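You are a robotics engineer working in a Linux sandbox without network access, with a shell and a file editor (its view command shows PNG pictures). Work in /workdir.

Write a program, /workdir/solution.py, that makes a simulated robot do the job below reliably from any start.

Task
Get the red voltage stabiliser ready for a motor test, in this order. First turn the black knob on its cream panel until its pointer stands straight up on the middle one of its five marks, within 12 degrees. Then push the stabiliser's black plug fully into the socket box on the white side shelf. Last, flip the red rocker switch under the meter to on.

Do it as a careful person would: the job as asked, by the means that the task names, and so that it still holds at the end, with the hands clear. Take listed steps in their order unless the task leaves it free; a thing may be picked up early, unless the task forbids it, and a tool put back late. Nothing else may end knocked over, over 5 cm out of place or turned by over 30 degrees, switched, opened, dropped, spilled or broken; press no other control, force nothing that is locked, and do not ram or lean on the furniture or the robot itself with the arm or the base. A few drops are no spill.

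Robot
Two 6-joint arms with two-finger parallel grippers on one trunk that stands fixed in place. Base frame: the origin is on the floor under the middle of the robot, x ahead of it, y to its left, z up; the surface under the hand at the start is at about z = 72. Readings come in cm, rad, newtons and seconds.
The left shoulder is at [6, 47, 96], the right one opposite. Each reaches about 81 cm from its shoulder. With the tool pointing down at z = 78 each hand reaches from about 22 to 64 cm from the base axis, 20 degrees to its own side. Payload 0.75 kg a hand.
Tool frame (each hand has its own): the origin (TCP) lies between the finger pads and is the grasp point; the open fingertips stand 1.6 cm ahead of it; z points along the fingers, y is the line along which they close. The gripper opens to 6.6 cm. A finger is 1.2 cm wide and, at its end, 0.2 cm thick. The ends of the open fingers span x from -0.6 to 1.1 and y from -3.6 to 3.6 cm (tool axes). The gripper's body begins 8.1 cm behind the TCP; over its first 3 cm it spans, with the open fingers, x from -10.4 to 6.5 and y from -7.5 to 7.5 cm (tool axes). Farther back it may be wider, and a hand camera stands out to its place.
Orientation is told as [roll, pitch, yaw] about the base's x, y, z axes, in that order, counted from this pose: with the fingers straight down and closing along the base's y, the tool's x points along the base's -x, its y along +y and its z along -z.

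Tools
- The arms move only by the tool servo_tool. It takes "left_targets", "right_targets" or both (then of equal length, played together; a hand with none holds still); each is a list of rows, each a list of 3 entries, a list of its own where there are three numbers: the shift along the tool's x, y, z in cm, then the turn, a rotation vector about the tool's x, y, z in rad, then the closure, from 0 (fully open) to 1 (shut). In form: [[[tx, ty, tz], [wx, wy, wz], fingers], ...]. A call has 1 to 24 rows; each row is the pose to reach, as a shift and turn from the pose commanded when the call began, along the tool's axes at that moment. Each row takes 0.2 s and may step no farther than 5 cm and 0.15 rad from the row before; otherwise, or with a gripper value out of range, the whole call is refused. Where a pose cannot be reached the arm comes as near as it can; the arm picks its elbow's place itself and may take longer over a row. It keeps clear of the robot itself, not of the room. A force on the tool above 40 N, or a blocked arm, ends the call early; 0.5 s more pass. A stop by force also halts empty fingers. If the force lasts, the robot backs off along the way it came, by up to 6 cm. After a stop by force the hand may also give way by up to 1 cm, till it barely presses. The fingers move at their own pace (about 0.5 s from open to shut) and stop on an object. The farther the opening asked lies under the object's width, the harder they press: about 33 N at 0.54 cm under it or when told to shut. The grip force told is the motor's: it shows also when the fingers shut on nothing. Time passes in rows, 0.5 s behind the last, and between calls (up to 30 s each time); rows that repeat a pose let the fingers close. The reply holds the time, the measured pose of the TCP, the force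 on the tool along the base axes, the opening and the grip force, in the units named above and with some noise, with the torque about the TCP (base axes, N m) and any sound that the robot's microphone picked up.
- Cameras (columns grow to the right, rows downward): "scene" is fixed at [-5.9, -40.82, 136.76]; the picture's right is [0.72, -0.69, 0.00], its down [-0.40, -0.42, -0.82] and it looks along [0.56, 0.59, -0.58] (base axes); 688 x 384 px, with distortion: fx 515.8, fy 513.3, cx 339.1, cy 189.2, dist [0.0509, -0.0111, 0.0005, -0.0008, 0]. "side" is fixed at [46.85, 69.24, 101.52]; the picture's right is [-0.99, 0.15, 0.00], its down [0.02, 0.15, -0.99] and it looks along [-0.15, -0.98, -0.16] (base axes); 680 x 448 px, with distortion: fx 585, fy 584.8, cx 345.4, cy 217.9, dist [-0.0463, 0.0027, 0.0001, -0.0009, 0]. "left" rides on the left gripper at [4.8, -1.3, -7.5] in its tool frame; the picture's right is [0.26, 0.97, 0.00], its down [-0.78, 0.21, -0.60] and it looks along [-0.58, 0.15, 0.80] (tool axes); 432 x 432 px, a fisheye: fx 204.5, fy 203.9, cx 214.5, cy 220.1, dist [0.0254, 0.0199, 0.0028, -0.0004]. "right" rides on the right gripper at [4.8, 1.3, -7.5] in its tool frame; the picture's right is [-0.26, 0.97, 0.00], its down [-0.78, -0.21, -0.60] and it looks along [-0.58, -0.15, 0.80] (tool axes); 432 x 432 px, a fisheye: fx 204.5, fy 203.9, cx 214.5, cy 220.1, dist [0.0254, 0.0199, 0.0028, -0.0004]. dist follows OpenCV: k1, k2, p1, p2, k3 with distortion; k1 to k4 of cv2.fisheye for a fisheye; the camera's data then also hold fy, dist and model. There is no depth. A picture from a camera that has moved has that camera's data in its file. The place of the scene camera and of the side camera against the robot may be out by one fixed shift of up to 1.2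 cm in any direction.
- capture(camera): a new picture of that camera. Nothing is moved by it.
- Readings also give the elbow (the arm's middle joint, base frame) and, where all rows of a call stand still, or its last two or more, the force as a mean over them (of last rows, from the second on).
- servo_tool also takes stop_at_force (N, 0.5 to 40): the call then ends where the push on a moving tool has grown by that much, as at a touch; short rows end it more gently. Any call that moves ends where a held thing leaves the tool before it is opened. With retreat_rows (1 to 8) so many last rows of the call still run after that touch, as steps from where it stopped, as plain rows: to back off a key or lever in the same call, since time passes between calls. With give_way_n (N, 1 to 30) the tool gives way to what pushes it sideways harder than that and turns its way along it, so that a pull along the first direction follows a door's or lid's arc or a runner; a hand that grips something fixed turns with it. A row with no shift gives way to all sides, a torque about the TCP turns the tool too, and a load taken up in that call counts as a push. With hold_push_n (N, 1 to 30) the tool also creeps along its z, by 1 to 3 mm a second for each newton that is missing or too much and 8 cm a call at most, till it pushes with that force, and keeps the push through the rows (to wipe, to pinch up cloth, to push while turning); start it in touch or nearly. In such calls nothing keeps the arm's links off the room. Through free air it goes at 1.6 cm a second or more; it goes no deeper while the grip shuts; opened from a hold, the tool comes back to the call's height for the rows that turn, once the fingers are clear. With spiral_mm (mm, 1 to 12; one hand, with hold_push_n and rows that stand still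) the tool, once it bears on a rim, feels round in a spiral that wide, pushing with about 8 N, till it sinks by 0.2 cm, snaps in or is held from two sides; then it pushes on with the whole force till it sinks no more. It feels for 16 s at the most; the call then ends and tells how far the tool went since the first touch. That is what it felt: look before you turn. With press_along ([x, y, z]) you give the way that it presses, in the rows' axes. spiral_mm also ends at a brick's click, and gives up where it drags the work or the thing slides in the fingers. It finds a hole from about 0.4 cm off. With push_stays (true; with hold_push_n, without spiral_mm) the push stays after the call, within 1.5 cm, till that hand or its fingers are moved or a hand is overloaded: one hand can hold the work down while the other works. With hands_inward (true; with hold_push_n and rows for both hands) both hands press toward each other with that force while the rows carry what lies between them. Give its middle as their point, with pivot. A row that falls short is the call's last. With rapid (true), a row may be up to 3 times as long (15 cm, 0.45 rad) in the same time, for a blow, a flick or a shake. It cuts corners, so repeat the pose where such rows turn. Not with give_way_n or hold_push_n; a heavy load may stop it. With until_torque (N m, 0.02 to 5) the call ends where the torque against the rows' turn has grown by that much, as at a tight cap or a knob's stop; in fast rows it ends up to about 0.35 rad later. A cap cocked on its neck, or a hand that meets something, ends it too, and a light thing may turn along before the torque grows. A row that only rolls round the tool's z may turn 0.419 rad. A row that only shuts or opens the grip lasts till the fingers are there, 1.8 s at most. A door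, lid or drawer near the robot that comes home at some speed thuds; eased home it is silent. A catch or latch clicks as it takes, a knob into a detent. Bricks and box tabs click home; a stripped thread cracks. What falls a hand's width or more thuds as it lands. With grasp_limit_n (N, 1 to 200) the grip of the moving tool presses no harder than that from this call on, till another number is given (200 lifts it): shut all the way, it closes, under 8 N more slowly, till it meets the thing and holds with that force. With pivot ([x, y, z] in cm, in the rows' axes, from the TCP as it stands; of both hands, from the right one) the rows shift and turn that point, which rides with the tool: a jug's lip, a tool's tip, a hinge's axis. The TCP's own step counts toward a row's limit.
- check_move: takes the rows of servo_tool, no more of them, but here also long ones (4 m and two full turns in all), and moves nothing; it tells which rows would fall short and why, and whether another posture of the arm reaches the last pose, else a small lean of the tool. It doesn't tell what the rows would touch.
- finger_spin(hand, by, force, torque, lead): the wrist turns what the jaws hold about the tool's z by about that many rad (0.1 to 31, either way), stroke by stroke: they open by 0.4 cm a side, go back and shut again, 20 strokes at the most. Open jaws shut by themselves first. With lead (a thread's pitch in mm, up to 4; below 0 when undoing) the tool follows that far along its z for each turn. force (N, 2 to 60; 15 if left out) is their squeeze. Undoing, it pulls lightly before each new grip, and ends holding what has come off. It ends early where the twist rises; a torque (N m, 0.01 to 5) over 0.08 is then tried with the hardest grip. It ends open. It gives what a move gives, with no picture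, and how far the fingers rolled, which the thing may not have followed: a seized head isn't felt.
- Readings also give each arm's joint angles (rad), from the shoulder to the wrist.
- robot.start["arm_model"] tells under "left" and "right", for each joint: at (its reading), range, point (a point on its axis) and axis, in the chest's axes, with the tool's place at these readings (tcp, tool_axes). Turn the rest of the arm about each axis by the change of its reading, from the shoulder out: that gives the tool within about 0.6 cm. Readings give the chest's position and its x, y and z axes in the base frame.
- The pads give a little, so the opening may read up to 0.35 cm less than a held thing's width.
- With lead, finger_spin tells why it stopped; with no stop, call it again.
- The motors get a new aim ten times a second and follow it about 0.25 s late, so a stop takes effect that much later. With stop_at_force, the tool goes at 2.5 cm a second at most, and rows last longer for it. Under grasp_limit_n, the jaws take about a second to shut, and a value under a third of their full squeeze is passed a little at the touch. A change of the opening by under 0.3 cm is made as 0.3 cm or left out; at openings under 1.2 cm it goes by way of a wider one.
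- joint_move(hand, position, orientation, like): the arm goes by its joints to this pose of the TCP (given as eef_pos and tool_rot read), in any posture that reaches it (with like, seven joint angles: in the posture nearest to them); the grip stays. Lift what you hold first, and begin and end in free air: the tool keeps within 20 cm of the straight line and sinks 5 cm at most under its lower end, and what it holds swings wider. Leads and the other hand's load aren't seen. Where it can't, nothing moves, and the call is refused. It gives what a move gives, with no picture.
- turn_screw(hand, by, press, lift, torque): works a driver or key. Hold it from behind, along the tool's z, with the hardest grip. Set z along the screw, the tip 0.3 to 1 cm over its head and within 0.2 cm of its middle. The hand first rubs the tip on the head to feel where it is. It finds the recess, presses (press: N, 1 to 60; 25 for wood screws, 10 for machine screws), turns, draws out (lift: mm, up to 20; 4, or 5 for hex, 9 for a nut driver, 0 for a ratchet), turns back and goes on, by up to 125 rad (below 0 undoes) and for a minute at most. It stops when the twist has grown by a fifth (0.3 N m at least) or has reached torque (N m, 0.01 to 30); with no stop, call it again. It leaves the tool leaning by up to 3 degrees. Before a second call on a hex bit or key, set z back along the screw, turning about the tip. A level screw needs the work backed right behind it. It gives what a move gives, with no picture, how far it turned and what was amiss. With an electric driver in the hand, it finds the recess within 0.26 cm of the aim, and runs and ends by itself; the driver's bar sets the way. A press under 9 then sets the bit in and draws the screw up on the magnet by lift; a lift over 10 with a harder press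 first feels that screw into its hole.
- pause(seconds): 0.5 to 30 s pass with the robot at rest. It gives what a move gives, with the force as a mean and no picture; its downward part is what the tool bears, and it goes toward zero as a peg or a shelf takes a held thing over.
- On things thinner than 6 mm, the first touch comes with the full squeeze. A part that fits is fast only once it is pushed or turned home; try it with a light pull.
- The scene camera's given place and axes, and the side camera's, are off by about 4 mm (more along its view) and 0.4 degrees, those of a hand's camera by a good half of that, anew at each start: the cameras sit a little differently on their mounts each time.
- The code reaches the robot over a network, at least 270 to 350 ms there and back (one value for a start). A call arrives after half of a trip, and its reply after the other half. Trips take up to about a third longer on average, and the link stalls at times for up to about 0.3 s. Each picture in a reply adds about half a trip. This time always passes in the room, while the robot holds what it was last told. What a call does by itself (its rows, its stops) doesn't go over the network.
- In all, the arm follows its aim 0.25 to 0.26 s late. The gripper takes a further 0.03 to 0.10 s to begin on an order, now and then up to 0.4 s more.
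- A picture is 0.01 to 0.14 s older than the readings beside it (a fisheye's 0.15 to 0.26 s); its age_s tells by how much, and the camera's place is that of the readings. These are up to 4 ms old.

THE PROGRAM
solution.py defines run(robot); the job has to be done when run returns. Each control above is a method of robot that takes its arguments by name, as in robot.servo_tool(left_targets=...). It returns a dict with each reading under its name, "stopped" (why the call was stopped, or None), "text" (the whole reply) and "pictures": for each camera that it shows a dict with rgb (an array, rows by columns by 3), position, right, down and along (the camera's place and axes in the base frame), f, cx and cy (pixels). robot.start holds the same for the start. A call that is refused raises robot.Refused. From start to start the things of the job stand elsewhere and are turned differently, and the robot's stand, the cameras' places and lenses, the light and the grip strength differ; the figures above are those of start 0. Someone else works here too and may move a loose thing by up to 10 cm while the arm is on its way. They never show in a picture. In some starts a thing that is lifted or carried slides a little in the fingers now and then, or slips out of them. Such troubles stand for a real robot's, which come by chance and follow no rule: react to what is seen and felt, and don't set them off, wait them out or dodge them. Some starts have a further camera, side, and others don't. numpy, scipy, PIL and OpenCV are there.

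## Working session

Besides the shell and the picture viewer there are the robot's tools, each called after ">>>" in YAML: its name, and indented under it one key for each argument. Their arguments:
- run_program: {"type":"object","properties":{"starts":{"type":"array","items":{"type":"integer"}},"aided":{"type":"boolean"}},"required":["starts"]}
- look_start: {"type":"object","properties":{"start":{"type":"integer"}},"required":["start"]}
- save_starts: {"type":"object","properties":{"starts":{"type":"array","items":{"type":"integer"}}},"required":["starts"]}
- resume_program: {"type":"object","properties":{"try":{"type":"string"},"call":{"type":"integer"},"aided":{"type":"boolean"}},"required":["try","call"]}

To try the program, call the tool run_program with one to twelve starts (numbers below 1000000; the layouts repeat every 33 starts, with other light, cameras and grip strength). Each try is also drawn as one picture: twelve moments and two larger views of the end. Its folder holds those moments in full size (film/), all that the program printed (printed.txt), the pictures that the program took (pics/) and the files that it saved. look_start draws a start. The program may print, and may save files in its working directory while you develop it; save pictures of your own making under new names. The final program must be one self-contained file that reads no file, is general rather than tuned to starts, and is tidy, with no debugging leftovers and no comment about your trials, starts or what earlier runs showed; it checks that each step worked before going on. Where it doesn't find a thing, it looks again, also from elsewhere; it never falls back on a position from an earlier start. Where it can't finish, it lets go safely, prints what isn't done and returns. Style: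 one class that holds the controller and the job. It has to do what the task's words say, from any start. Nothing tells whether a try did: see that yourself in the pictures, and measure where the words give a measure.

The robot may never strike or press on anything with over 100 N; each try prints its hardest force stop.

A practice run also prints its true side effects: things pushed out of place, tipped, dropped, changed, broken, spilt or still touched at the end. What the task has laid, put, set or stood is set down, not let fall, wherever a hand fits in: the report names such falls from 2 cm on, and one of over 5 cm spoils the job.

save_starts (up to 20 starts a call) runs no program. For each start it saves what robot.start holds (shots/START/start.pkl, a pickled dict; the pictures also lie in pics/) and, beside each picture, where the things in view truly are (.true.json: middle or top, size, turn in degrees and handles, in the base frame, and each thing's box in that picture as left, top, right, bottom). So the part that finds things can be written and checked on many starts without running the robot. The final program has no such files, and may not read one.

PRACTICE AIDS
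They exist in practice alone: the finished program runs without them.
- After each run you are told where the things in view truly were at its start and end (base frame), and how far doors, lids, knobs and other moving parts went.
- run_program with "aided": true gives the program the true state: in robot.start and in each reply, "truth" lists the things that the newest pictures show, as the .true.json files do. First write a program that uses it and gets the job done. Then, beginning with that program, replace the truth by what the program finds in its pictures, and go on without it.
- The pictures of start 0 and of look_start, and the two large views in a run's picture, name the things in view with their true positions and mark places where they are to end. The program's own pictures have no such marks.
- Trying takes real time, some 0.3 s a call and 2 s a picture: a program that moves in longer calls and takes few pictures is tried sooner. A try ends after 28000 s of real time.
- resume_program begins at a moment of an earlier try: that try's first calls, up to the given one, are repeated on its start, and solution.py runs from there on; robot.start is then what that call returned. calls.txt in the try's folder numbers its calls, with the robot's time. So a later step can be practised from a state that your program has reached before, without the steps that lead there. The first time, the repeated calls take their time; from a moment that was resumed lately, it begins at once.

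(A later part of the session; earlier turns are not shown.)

```bash
cd /workdir && ls dev src && wc -l src/* && cat dev/build.sh && cat src/00_head* src/10_vision* src/20_shapes*
```

```text
dev:
a10.py
a11.py
a12.py
a13.py
a14.py
a15.py
a16.py
a17.py
a18.py
a2.py
a3.py
a4.py
a5.py
a6.py
a7.py
a8.py
a9.py
b1.py
b2.py
b3.py
base.py
build.sh
c1.py
c10.py
c11.py
c12.py
c13.py
c2.py
c3.py
c4.py
c5.py
c6.py
c7.py
c8.py
c9.py
calib.py
cam.py
core0.py
e1.py
e10.py
e11.py
e2.py
e3.py
e4.py
e5.py
e6.py
e7.py
e8.py
e9.py
ed.py
f1.py
f2.py
f3.pkl
f3.py
f4.py
f5.py
g1.py
hook.py
k1.npz
k1.py
k2.pkl
k2.py
k3.pkl
k3.py
kin.py
lib.py
m.png
m2.png
mont.py
n1.py
p1.py
p2.py
pan.pkl
plot.py
resume.sh
s1.py
s2.py
s3.py
s4.py
s5.py
summ.py
t1.py
t2.py
t3.py
tr.py
w.py
w2.py
w3.py
w4.py
w4a.py

src:
00_head.py
10_vision.py
20_shapes.py
30_arm.py
40_control.py
50_look.py
60_knob.py
65_find.py
70_plug.py
80_switch.py
90_run.py
   68 src/00_head.py
  214 src/10_vision.py
  254 src/20_shapes.py
  141 src/30_arm.py
  269 src/40_control.py
  175 src/50_look.py
   37 src/60_knob.py
   67 src/65_find.py
  224 src/70_plug.py
   40 src/80_switch.py
   48 src/90_run.py
 1537 total
#!/bin/bash
cd /workdir; if [ -n "$1" ]; then cat src/*.py dev/hook.py dev/$1.py > solution.py; else cat src/*.py > solution.py; fi; python -c "import solution"; rm -rf __pycache__
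"""Set the stabiliser's knob, plug the stabiliser in and switch it on.

Lengths are in cm and angles in rad. A pose is a 4 x 4 matrix; world poses are in the base frame.
"""
import itertools
import re
from types import SimpleNamespace

import cv2
import numpy as np
from scipy.optimize import least_squares, nnls
from scipy.spatial.transform import Rotation

UP = np.array([0.0, 0.0, 1.0])
HANDS = ("left", "right")
TOOL_DOWN = np.diag([-1.0, 1.0, -1.0])
DEG = np.pi / 180
WIDE, SHUT = 6.6, 0.0


def unit(v):
    v = np.asarray(v, float)
    return v / np.maximum(np.linalg.norm(v, axis=-1, keepdims=True), 1e-12)


def pose(shift=(0, 0, 0), turn=(0, 0, 0)):
    """A pose from a shift and a rotation vector or matrix."""
    turn = np.asarray(turn, float)
    T = np.eye(4)
    T[:3, :3] = turn if turn.ndim == 2 else cv2.Rodrigues(turn)[0]
    T[:3, 3] = shift
    return T


def inv(T):
    return pose(-T[:3, :3].T @ T[:3, 3], T[:3, :3].T)


def rotvec(T):
    return Rotation.from_matrix(T[:3, :3]).as_rotvec()


def apply(T, points):
    return np.asarray(points, float) @ T[:3, :3].T + T[:3, 3]


def facing(place, z, x):
    """The pose at `place` with this z axis and its x axis as near to `x` as can be."""
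    z = unit(z)
    x = unit(np.asarray(x, float) - z * np.dot(x, z))
    return pose(place, np.column_stack([x, np.cross(z, x), z]))


def blend(A, B, t):
    step = inv(A) @ B
    return A @ pose(t * step[:3, 3], t * rotvec(step))


def gap(A, B):
    """Distance and angle between two poses."""
    return np.linalg.norm(A[:3, 3] - B[:3, 3]), np.linalg.norm(rotvec(inv(A) @ B))


def box_distance(points, T, low, high):
    local = apply(inv(T), points)
    out = np.maximum(np.asarray(low) - local, local - np.asarray(high))
    return np.linalg.norm(np.maximum(out, 0), axis=-1) + np.minimum(out.max(-1), 0)


# ---------------------------------------------------------------------------- pictures

def project(view, points):
    """Pixels of points that are given in the camera's axes."""
    pic = view.pic
    d = pic.get("dist", np.zeros(5))
    x, y, z = np.moveaxis(points, -1, 0)
    if pic.get("model") == "fisheye":
        r = np.maximum(np.hypot(x, y), 1e-9)
        t = np.arctan2(r, z)
        s = t * t
        k = t * (1 + s * (d[0] + s * (d[1] + s * (d[2] + s * d[3])))) / r
        u, v = x * k, y * k
    else:
        x, y = x / np.maximum(z, 1e-3), y / np.maximum(z, 1e-3)
        s = np.minimum(x * x + y * y, 1.5)
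        k = 1 + s * (d[0] + s * (d[1] + s * d[4]))
        u = x * k + 2 * d[2] * x * y + d[3] * (s + 2 * x * x)
        v = y * k + d[2] * (s + 2 * y * y) + 2 * d[3] * x * y
    pixels = np.stack([pic["f"] * u + pic["cx"], pic.get("fy", pic["f"]) * v + pic["cy"]], -1)
    return np.clip(pixels, -3000, 3000)


def sight(view, pixels):
    """World directions of pixels."""
    pic = view.pic
    flat = (np.reshape(pixels, (-1, 2)) - (pic["cx"], pic["cy"])) / (pic["f"], pic.get("fy", pic["f"]))
    r = np.maximum(np.linalg.norm(flat, axis=1, keepdims=True), 1e-9)
    t = np.linspace(0, 1.5 if pic.get("model") == "fisheye" else 0.85, 200)
    radius = project(view, np.column_stack([np.sin(t), 0 * t, np.cos(t)]))[:, 0] - pic["cx"]
    t = np.interp(r, radius / pic["f"], t)
    return np.hstack([flat / r * np.sin(t), np.cos(t)]) @ view.place[:3, :3].T


def on_level(view, pixels, height):
    """World points at this height that the pixels show (far away for rays that miss it)."""
    rays, eye = sight(view, pixels), view.place[:3, 3]
    return eye + rays * ((height - eye[2]) / np.minimum(rays[:, 2:], -1e-3))


def sample(image, pixels):
    flat = np.asarray(pixels, np.float32).reshape(-1, pixels.shape[-2], 2)
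    values = cv2.remap(image, flat, None, cv2.INTER_LINEAR, borderMode=cv2.BORDER_CONSTANT)
    return values.reshape(pixels.shape[:-1] + image.shape[2:])


def make_view(pic, place):
    """A picture with its camera's pose, prepared for finding edges."""
    rgb = np.asarray(pic["rgb"], np.float32)
    view = SimpleNamespace(pic=pic, place=place, rgb=rgb, maps=None)
    view.light = cv2.GaussianBlur(np.sqrt(rgb @ np.float32([0.2, 0.6, 0.2]) + 4), (0, 0), 0.7)
    soft = cv2.GaussianBlur(rgb, (0, 0), 1.3)
    view.tint = np.sqrt(soft[..., 0] + 4) - np.sqrt(soft[..., 2] + 4)
    view.free = np.zeros(rgb.shape[:2], np.float32)
    view.free[3:-3, 3:-3] = 1
    if pic.get("model") == "fisheye":
        rows, columns = np.indices(view.free.shape)
        view.free *= np.hypot(columns - pic["cx"], rows - pic["cy"]) < 1.1 * pic["f"]
    return view


def hide(view, corners):
    """Leave out what lies behind the polygon with these world corners."""
    t = np.linspace(0, 1, 9)[:, None]
    border = np.vstack([a + t * (b - a) for a, b in zip(corners, np.roll(corners, -1, 0))])
    cv2.fillPoly(view.free, [np.int32(np.round(project(view, apply(inv(view.place), border))))], 0)


# An outline is an array of rows (point, tangent, kind). Seen in the picture, a STEP is brighter
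# on the left of its tangent, an EDGE is a step either way and a LINE is thin and dark.
STEP, EDGE, LINE = 0, 1, 2


def path(corners, kind, spacing=0.5, closed=False):
    corners = np.asarray(corners, float)
    rows = []
    for a, b in zip(corners, np.roll(corners, -1, 0) if closed else corners[1:]):
        n = max(1, round(np.linalg.norm(b - a) / spacing))
        rows += [np.r_[a + (b - a) * (i + 0.5) / n, unit(b - a), kind] for i in range(n)]
    return np.array(rows)


def ring(x, y, z, radius, kind, count, bright_inside=False):
    t = np.arange(count) * 2 * np.pi / count
    c, s, one, way = np.cos(t), np.sin(t), np.ones(count), 1 if bright_inside else -1
    return np.column_stack([x + radius * c, y + radius * s, z * one,
                            -way * s, way * c, 0 * one, kind * one])


def frame(x, y, z, width, height, kind, spacing=0.5, bright_inside=False):
    turns = [(-1, -1), (1, -1), (1, 1), (-1, 1)][::1 if bright_inside else -1]
    return path([(x + a * width / 2, y + b * height / 2, z) for a, b in turns], kind, spacing, True)


def drawn(view, shape, T):
    """The outline of `shape` at the world pose T, with its pixels and their normals."""
    seen = inv(view.place) @ T
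    outline = shape(inv(seen)[:3, 3])
    points = apply(seen, outline[:, :3])
    pixels = project(view, points)
    along = unit(project(view, points + 0.01 * outline[:, 3:6] @ seen[:3, :3].T) - pixels)
    return outline, pixels, np.column_stack([along[:, 1], -along[:, 0]])


def edge_maps(view, pad):
    """How well each pixel answers to each kind of edge in each of 16 directions."""
    if view.maps is None:
        slopes = [[cv2.Sobel(image, cv2.CV_32F, dx, 1 - dx, scale=1 / 8) for dx in (1, 0)]
                  for image in (cv2.GaussianBlur(view.light, (0, 0), 0.7), 2 * view.tint)]
        total = sum(gx * gx + gy * gy for gx, gy in slopes) + 0.012
        maps = np.zeros((2, 16) + view.free.shape, np.float32)
        for k in range(16):
            c, s = np.cos(k * np.pi / 8), np.sin(k * np.pi / 8)
            light, tint = [np.float32(gx * c + gy * s) for gx, gy in slopes]
            either = ((light * light + tint * tint) / total) ** 2
            for kind, answer in ((STEP, either * (light > 0)), (EDGE, either)):
                answer = cv2.blur(cv2.dilate(answer, np.ones((3, 3))), (3, 3))
                maps[kind, k] = np.where(view.free > 0, answer, 0.15)
        view.maps = np.pad(maps, ((0, 0), (0, 0), (pad, pad), (pad, pad)), constant_values=0.15)
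    return view.maps


def search(view, shape, guesses, radius, keep=4, stride=2):
    """Slide each guess over the picture by up to `radius` pixels.

    Gives the best few as (score, guess, the pixel to which the guess's origin has slid).
    """
    pad = 128
    maps = edge_maps(view, pad)
    windows = np.lib.stride_tricks.sliding_window_view(maps, (2 * radius + 1,) * 2, (2, 3))
    found = []
    for T in guesses:
        outline, pixels, normals = drawn(view, shape, T)
        corner = np.clip(np.int32(np.round(pixels)) + pad - radius, 0,
                         np.array(windows.shape[3:1:-1]) - 1)
        way = np.int32(np.round(np.arctan2(normals[:, 1], normals[:, 0]) * 8 / np.pi)) % 16
        kind = np.minimum(np.int32(outline[:, 6]), EDGE)
        score = windows[kind, way, corner[:, 1], corner[:, 0], ::stride, ::stride].mean(0)
        row, column = np.unravel_index(score.argmax(), score.shape)
        origin = project(view, apply(inv(view.place), T[:3, 3]))
        found.append((score.max(), T, origin + np.array([column, row]) * stride - radius))
    return sorted(found, key=lambda item: -item[0])[:keep]


def swung(view, T, pixel):
    """The pose T, turned about the camera until its origin shows at this pixel."""
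    eye = view.place[:3, 3]
    old, new = unit(T[:3, 3] - eye), sight(view, pixel)[0]
    axis = np.cross(old, new)
    return pose(eye, unit(axis) * np.arctan2(np.linalg.norm(axis), old @ new)) @ pose(-eye) @ T


def nearest_edges(view, kinds, pixels, normals, reach):
    """For each outline point, the way along its normal to a fitting edge, and its strength."""
    steps = np.arange(-2 * reach - 4, 2 * reach + 5) / 2
    grid = pixels[:, None] + steps[:, None] * normals[:, None]
    side = 0.7 * normals[:, None, ::-1] * (1, -1)
    light, tint = [sum(sample(image, grid + k * side) for k in (-1, 0, 1)) / 3
                   for image in (view.light, view.tint)]
    rise, change = [image[:, 4:-2] - image[:, 2:-4] for image in (light, tint)]
    dip = 0.8 * (np.minimum(light[:, 6:], light[:, :-6]) - light[:, 3:-3])
    answer = np.choose(np.int32(kinds)[:, None], [rise, np.hypot(rise, 2 * change), dip])
    answer = np.maximum(answer, 0) * (sample(view.free, grid[:, 3:-3]) > 0.99)
    before, middle, after = answer[:, :-2], answer[:, 1:-1], answer[:, 2:]
    strength = middle ** 2 / (middle ** 2 + 0.012) * ((middle >= before) & (middle > after))
    steps = steps[4:-4]
    best = (strength * middle ** 0.25 * np.exp(-0.7 * (steps / reach) ** 2)).argmax(1)
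    a, b, c, strength = [v[np.arange(len(best)), best] for v in (before, middle, after, strength)]
    return steps[best] + np.clip(0.25 * (c - a) / np.maximum(2 * b - a - c, 1e-6), -0.3, 0.3), strength


def refine(view, shape, T, spread, prior=None, reaches=(5, 4, 3, 2, 2, 1.5)):
    """Fit the pose T to the picture's edges.

    `spread` tells how far it may stray from `prior`, in shifts and turns along the prior's axes.
    Gives the pose, the share of the visible outline that lies on edges and the share in view.
    """
    prior = T if prior is None else prior
    stiffness = np.diag(1 / np.square(spread))
    back = inv(view.place)
    for reach in reaches:
        outline, pixels, normals = drawn(view, shape, T)
        way, strength = nearest_edges(view, outline[:, 6], pixels, normals, reach)
        goal = pixels + way[:, None] * normals
        slopes = np.column_stack([
            ((project(view, apply(back @ T @ pose(d[:3], d[3:]), outline[:, :3])) - pixels)
             * normals).sum(1) for d in 1e-4 * np.eye(6)]) / 1e-4
        for _ in range(3):
            miss = ((goal - project(view, apply(back @ T, outline[:, :3]))) * normals).sum(1)
            weight = 2 * strength / (1 + (miss / (0.35 * reach)) ** 2) ** 2
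            off = inv(prior) @ T
            step = np.linalg.solve((slopes.T * weight) @ slopes + stiffness,
                                   (slopes.T * weight) @ miss - stiffness @ np.r_[off[:3, 3], rotvec(off)])
            T = T @ pose(step[:3], step[3:])
    free = sample(view.free, pixels) > 0.99
    return T, (strength * np.exp(-(miss / 1.0) ** 2))[free].sum() / max(free.sum(), 1), free.mean()


def locate(view, shape, guess, spread, radius, tries=60):
    """Find a shape near a guessed pose: gives the pose, its fit and the share of it in view."""
    random = np.random.default_rng(0)
    best = refine(view, shape, guess, spread)
    centre = guess
    for scale in (1, 0.5, 0.25):
        draws = scale * np.asarray(spread) * random.uniform(-1.3, 1.3, (tries, 6))
        origin = project(view, apply(inv(view.place), centre[:3, 3]))
        guesses = [swung(view, centre @ pose(d[:3], d[3:]), origin) for d in draws]
        for _, T, pixel in search(view, shape, guesses, max(4, int(radius * scale ** 2)), 4):
            fit = refine(view, shape, swung(view, T, pixel), spread, guess)
            best = max(best, fit, key=lambda f: f[1] * min(f[2] + 0.4, 1))
        centre = best[0]
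    return best



# ---------------------------------------------------------------------------- the things
# A shape gives its outline as seen from `eye`, both in the thing's own axes.
# Panel: origin on the bench under its middle, x to the viewer's right, y up, z out of it.
# Socket: origin between its holes, x along them, z up.
# Plug: origin in the middle of its body, x along its two pins, the cord toward -y, z up.

CASE = (-10.75, 0, -29.5), (10.75, 17.2, 0)
KNOB = np.array([4.25, 7.6, 0.0])
ROCKER = np.array([-7.37, 3.69, 0.0])
LAMP = np.array([-3.76, 3.99, 0.09])
PLUG_HALF = np.array([1.68, 1.22, 1.13])
PIN_X, PIN_END, SEATED = 1.06, 2.8, 1.3
FINGERTIP = np.array([-0.13, 0.0, 1.6])
BENCH, SHELF, SOCKET_TOP, LOOSE_HEIGHT = 72.0, 69.0, 73.4, 4.3
CARRY_HEIGHT = SOCKET_TOP + PIN_END + 1.5

# Boxes in the socket's axes: the pipe beside it; its plate, its box, the shelf and the bench.
BENCH_EDGE = -10.0
PIPE = (7.1, -0.8, -9), (9.1, 1.4, 150)
FURNITURE = [((-4.2, -4.2, -5), (4.2, 4.2, 0)), ((-4.8, -4.8, -5), (4.8, 4.8, -1)),
             ((-7.3, -30, -7), (7, 30, SHELF - SOCKET_TOP)),
             ((-150, -150, -7), (BENCH_EDGE, 30, BENCH - SOCKET_TOP))]


def rod(eye, axis, centres, radii, stations, kind=EDGE):
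    """The outline of the hull of round rods that run along one axis."""
    across = [(axis + 1) % 3, (axis + 2) % 3]
    way = np.asarray(centres, float) - eye[across]
    far, mean = np.linalg.norm(way, axis=1), way.mean(0)
    bearing = np.arctan2(mean[0] * way[:, 1] - mean[1] * way[:, 0], way @ mean)
    if np.ptp(bearing) > 2.4 or far.min() < 1.2 * np.max(radii):
        return np.zeros((0, 7))
    rows = np.zeros((2, len(stations), 7))
    for side, row in zip((-1, 1), rows):
        k = (side * bearing + np.max(radii) / far).argmax()
        t = np.arctan2(way[k, 1], way[k, 0]) + side * (np.pi / 2 + np.arcsin(np.mean(radii) / far[k]))
        row[:, axis], row[:, 6] = stations, kind
        row[:, across] = centres[k] + np.outer(radii, (np.cos(t), np.sin(t)))
        row[:, 3:6] = unit(row[-1, :3] - row[0, :3])
    return rows.reshape(-1, 7)


def raised(eye, outline, height):
    """The outline of a boss: as it is on the viewer's side, at this height on the other."""
    rows = outline.copy()
    outward = np.column_stack([-rows[:, 4], rows[:, 3]])
    rows[((eye[:2] - rows[:, :2]) * outward).sum(1) < 0, 2] = height
    return rows


def panel_shape(eye):
    return np.vstack([
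        raised(eye, frame(-5.26, 11.11, 0, 6.86, 5.69, STEP, 0.8), 0.41),
        frame(-5.26, 11.11, 0.39, 6.28, 5.11, STEP, 0.75, bright_inside=True),
        raised(eye, frame(*ROCKER, 1.42, 2.06, STEP, 0.65), 0.55),
        ring(*LAMP, 0.54, EDGE, 8),
        raised(eye, ring(*KNOB, 1.85, STEP, 24), 1.35),
        path([(-10.49, 2, 0), (-10.49, 16.93, 0), (10.43, 16.93, 0), (10.43, 1.5, 0)], EDGE, 1.3),
        path([(-8, 0.73, 0), (10, 0.73, 0)], STEP, 1.3)])


SOCKET_PLATE = frame(0, 0, 0, 8.39, 8.39, EDGE, 0.8)
SOCKET_FACE = np.vstack([ring(0, 0, 0, 2.47, LINE, 32)] + [ring(x, 0, 0, 0.2, STEP, 8) for x in (-PIN_X, PIN_X)])


def socket_shape(eye):
    return np.vstack([raised(eye, SOCKET_PLATE, -0.16), SOCKET_FACE])


def plug_shape(eye):
    body = []
    for axis, (count, radius) in enumerate(((9, 0.25), (6, 0.41), (6, 0.5))):
        b, c = np.roll(PLUG_HALF, -axis)[1:] - radius
        body.append(rod(eye, axis, [(b, c), (b, -c), (-b, c), (-b, -c)], radius,
                        np.linspace(-1, 1, count) * (PLUG_HALF[axis] - 0.45)))
    parts = np.vstack(
        [rod(eye, 1, [(0, 0)], np.linspace(0.6, 0.41, 6), np.linspace(-1.4, -3.1, 6))]
        + [rod(eye, 2, [(x, 0)], 0.175, np.linspace(-1.4, -2.65, 5)) for x in (-PIN_X, PIN_X)]
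        + [(x + d, 0.15 * np.sign(eye[1]), -PIN_END, 1, 0, 0, EDGE) for x in (-PIN_X, PIN_X) for d in (-0.04, 0.04)]
        + [(0.41 * np.sin(t), -3.22, 0.41 * np.cos(t), np.cos(t), 0, -np.sin(t), EDGE) for t in (-0.7, -0.25, 0.25, 0.7)])
    toward = parts[:, None, :3] + np.linspace(0, 5, 21)[:, None] * unit(eye - parts[:, :3])[:, None]
    return np.vstack(body + [parts[(np.abs(toward) - PLUG_HALF).max(2).min(1) > 0.05]])


def finger_shape(eye):
    """The open fingers, in the tool's axes."""
    lines = [[(0.86, 3.3, 1.6), (-0.13, 3.3, 1.6), (-2.53, 3.95, -5.22)],
             [(-1.71, 4.0, -5.58), (0.22, 3.49, -0.15), (1.05, 3.88, -4.3)],
             [(0.86, 3.3, 1.6), (1.85, 3.92, -3.79)], [(0.84, 3.55, 1.6), (1.91, 5.63, -3.6)],
             [(-1.71, 4.0, -5.58), (1.37, 4.04, -5.59)]]
    return np.vstack([path(np.multiply(line, (1, side, 1)), EDGE) for line in lines for side in (-1, 1)])


def finger_edges(opening):
    """Points along the fingers' edges, in the tool's axes."""
    lines = [((0.86, 0, 1.6), (1.85, 0.6, -3.8)), ((-0.13, 0, 1.6), (-2.5, 0.65, -5.2)),
             ((0.86, 0.25, 1.6), (1.9, 2.3, -3.6)), ((-0.13, 0.25, 1.6), (-1.9, 2.3, -3.6))]
    points = np.vstack([np.linspace(a, b, 12) for a, b in lines]) + (0, opening / 2, 0)
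    return np.vstack([points, points * (1, -1, 1)])


def hide_fingers(view, tool, opening):
    corners = np.array([(1.1, 0.3, 1.75), (1, -0.12, 1.75), (-0.3, -0.12, 1.75), (-2.8, 0.5, -5.2),
                        (-2.2, 0.5, -8), (2.9, 0.5, -8), (3.1, 2.4, -5.4), (2.1, 2.4, -3.6)])
    for side in (-1, 1):
        hide(view, apply(tool, (corners + (0, opening / 2, 0)) * (1, side, 1)))
    view.free[385:] = 0


def upright_panel(x, y, heading):
    out = np.array([np.cos(heading), np.sin(heading), 0])
    return facing((x, y, BENCH), out, np.cross(UP, out))


def find_case(views):
    """The panel's pose, roughly, from the red of the stabiliser's case in the pictures."""
    low, high = np.array(CASE)
    grid = (np.array(list(itertools.product(range(5), repeat=2))) + 0.5) / 5
    points, normals, areas = [], [], []
    for axis, end in ((0, 0), (0, 1), (1, 1), (2, 0), (2, 1)):
        points.append(low + np.insert(grid, axis, end, 1) * (high - low))
        normals.append(np.tile(np.eye(3)[axis] * (2 * end - 1), (len(grid), 1)))
        areas.append(np.full(len(grid), np.delete(high - low, axis).prod()))
    points, normals, areas = np.vstack(points), np.vstack(normals), np.concatenate(areas)
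    is_front = normals[:, 2] > 0
    reds = []
    for view in views:
        r, g, b = np.moveaxis(cv2.GaussianBlur(view.rgb, (0, 0), 1.5), -1, 0)
        red = (r - 2 * g + b) / (r + g + b + 30)
        red = np.clip((red - np.median(red[view.free > 0]) - 0.03) / 0.04, 0, 1) * (r > b)
        reds.append(cv2.GaussianBlur(np.float32(red - 0.25) * view.free, (0, 0), 2))

    def score(places):
        frames = np.array([upright_panel(x, y, heading) for x, y, heading in places])
        world = points @ frames[:, :3, :3].transpose(0, 2, 1) + frames[:, None, :3, 3]
        outward = normals @ frames[:, :3, :3].transpose(0, 2, 1)
        total = 0
        for view, red in zip(views, reds):
            eye = view.place[:3, 3]
            nearness = np.linalg.norm(eye - (50, 0, BENCH)) / np.linalg.norm(eye - world, axis=-1)
            shown = np.maximum((unit(eye - world) * outward).sum(-1), 0) * areas * nearness ** 2
            seen = sample(red, project(view, apply(inv(view.place), world)))
            total = total + (shown * np.where(is_front, -np.maximum(seen, 0), seen)).sum(1)
        return total

    random = np.random.default_rng(0)
    places = np.array([(x, y, np.arctan2(-y, -x) + turn * DEG) for x in range(20, 80, 4)
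                       for y in range(-60, 61, 4) for turn in (-20, 0, 20)])
    for scale in (1, 0.6, 0.35, 0.2):
        best = places[score(places).argmax()]
        places = np.vstack([best, best + scale * random.normal(size=(200, 3)) * (3, 3, 0.1)])
    return upright_panel(*best)


def scan(view, shape, stances, region, spread, keep=8):
    """Search a picture for a thing that rests in one of these stances (poses over the origin).

    `region` tells which world points come into question. Gives (fit, pose) pairs, best first.
    """
    height, (rows, columns) = stances[0][2, 3], view.free.shape
    tiles = np.array([(u, v) for v in range(24, rows, 48) for u in range(24, columns, 48)], float)
    found = []
    for pixel, point in zip(tiles, on_level(view, tiles, height)):
        u, v = np.int32(pixel)
        if region(point) and view.free[v - 24:v + 24, u - 24:u + 24].mean() > 0.25:
            found += search(view, shape, [pose(point - UP * height) @ T for T in stances], 24, 2)
    fits = []
    for _, T, pixel in sorted(found, key=lambda item: -item[0])[:2 * keep]:
        T = pose(on_level(view, pixel, height)[0], T[:3, :3])
        T, fit, shown = refine(view, shape, T, spread, reaches=(3, 2, 2, 1.5, 1.5))
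        fits.append((fit * min(shown + 0.2, 1), T))
    return sorted(fits, key=lambda item: -item[0])[:keep]


def agreed(findings, chance):
    """Rank the poses found in several pictures by how far their fits, together, beat chance."""
    ranked = []
    for fit, T in sorted(itertools.chain(*findings), key=lambda item: -item[0]):
        support = [max([other - chance for other, U in found if gap(T, U)[0] < 3.5] + [0]) for found in findings]
        ranked.append((sum(support) + 0.5 * fit, T))
    poses = []
    for _, T in sorted(ranked, key=lambda item: -item[0]):
        if all(gap(T, U)[0] > 3.5 for U in poses):
            poses.append(T)
    return poses


def pointer_angle(view, panel):
    """How far clockwise from straight up the knob points, or None where that doesn't show.

    The pointer is a white stroke on one half of a dark bar whose long edges may glint.
    """
    def ridge(across, width):
        return (1 - (across / width) ** 2 / 2) * np.exp(-(across / width) ** 2 / 4)

    face = np.array([(x, y, 2.15) for x, y in itertools.product(np.arange(-20, 21) * 0.08, repeat=2)
                     if np.hypot(x, y) < 1.6])
    pixels = project(view, apply(inv(view.place) @ panel, KNOB + face))
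    if sample(view.free, pixels).mean() < 0.9:
        return None
    seen = sample(view.light, pixels)
    seen = seen - np.median(seen)
    fits = []
    for angle, aside in itertools.product(np.arange(-110, 111, 2) * DEG, np.linspace(-0.12, 0.12, 5)):
        across, along, _ = apply(pose((aside, 0, 0), UP * angle), face).T
        parts = [ridge(across, 0.11) * np.clip((along - 0.4) / 0.3, 0, 1),
                 ridge(across - 0.29, 0.09), ridge(across + 0.29, 0.09)]
        weights, rest = nnls(np.column_stack(parts), seen)
        fits.append((seen @ seen - rest ** 2, angle, weights[0]))
    score, angle, white = max(fits)
    rival = max(other for other, turn, _ in fits if abs(turn - angle) > 25 * DEG)
    return angle if white > 1 and score > 1.3 * rival else None


def lamp_lit(view, panel):
    """Whether the pilot lamp outshines the panel round it, or None where it doesn't show."""
    seen = inv(view.place) @ panel
    lamp, beside = [project(view, apply(seen, ring(*LAMP, radius, EDGE, 16)[:, :3])) for radius in (0.25, 1.3)]
    if sample(view.free, lamp).min() < 1:
        return None
    return np.median(sample(view.rgb, lamp)[:, 0]) > 0.95 * np.median(sample(view.rgb, beside)[:, 0])


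def knob_grip(panel, pitch, roll):
    """The tool's pose on the knob: pitched down, then rolled anticlockwise about the knob's axis."""
    lean = facing((0, 0, 1.3), (0, -np.sin(pitch), -np.cos(pitch)), (0, -1, 0))
    return panel @ pose(KNOB, UP * roll) @ lean @ pose((-0.33, 0, -1))


def plug_grip(side, tilt):
    """The tool's pose in the plug's axes: across its body, leaning toward one side of its y."""
    return facing((0, 0, 0.4), (0, side * np.sin(tilt), -np.cos(tilt)), (0, -side, 0)) @ pose((-0.33, 0, -0.7))


def sleeve_grip(side, tilt, roll):
    """Like plug_grip, but on the cord's sleeve, for a plug whose body has no room beside it."""
    lean = facing((0, -2.2 if side > 0 else -2.9, 0), (0, side * np.sin(tilt), -np.cos(tilt)), (0, -side, 0))
    return pose(turn=(0, roll, 0)) @ lean @ pose((-0.36, 0, -1))


def hide_plug(view, plug):
    corners = np.array(list(itertools.product((-1, 1), repeat=3)))
    boxes = [((0, 0, 0), PLUG_HALF + 0.1), ((0, -3, 0), (0.6, 2, 0.6))]
    for middle, half in boxes + [((x, 0, -2), (0.27, 0.27, 1.05)) for x in (-PIN_X, PIN_X)]:
        pixels = project(view, apply(inv(view.place) @ plug, middle + corners * half))
        cv2.fillConvexPoly(view.free, cv2.convexHull(np.int32(np.round(pixels))), 0)


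def rocker_touch(panel, pitch, turn, height):
    """The tool's pose with its shut fingertips this far out from the rocker's upper half."""
    lean = facing((0, 0, 0), (0, -np.sin(pitch), -np.cos(pitch)), (0, -1, 0))
    return panel @ pose(ROCKER + (0, 0.85, height), (0, turn, 0)) @ lean @ pose(-FINGERTIP)
```

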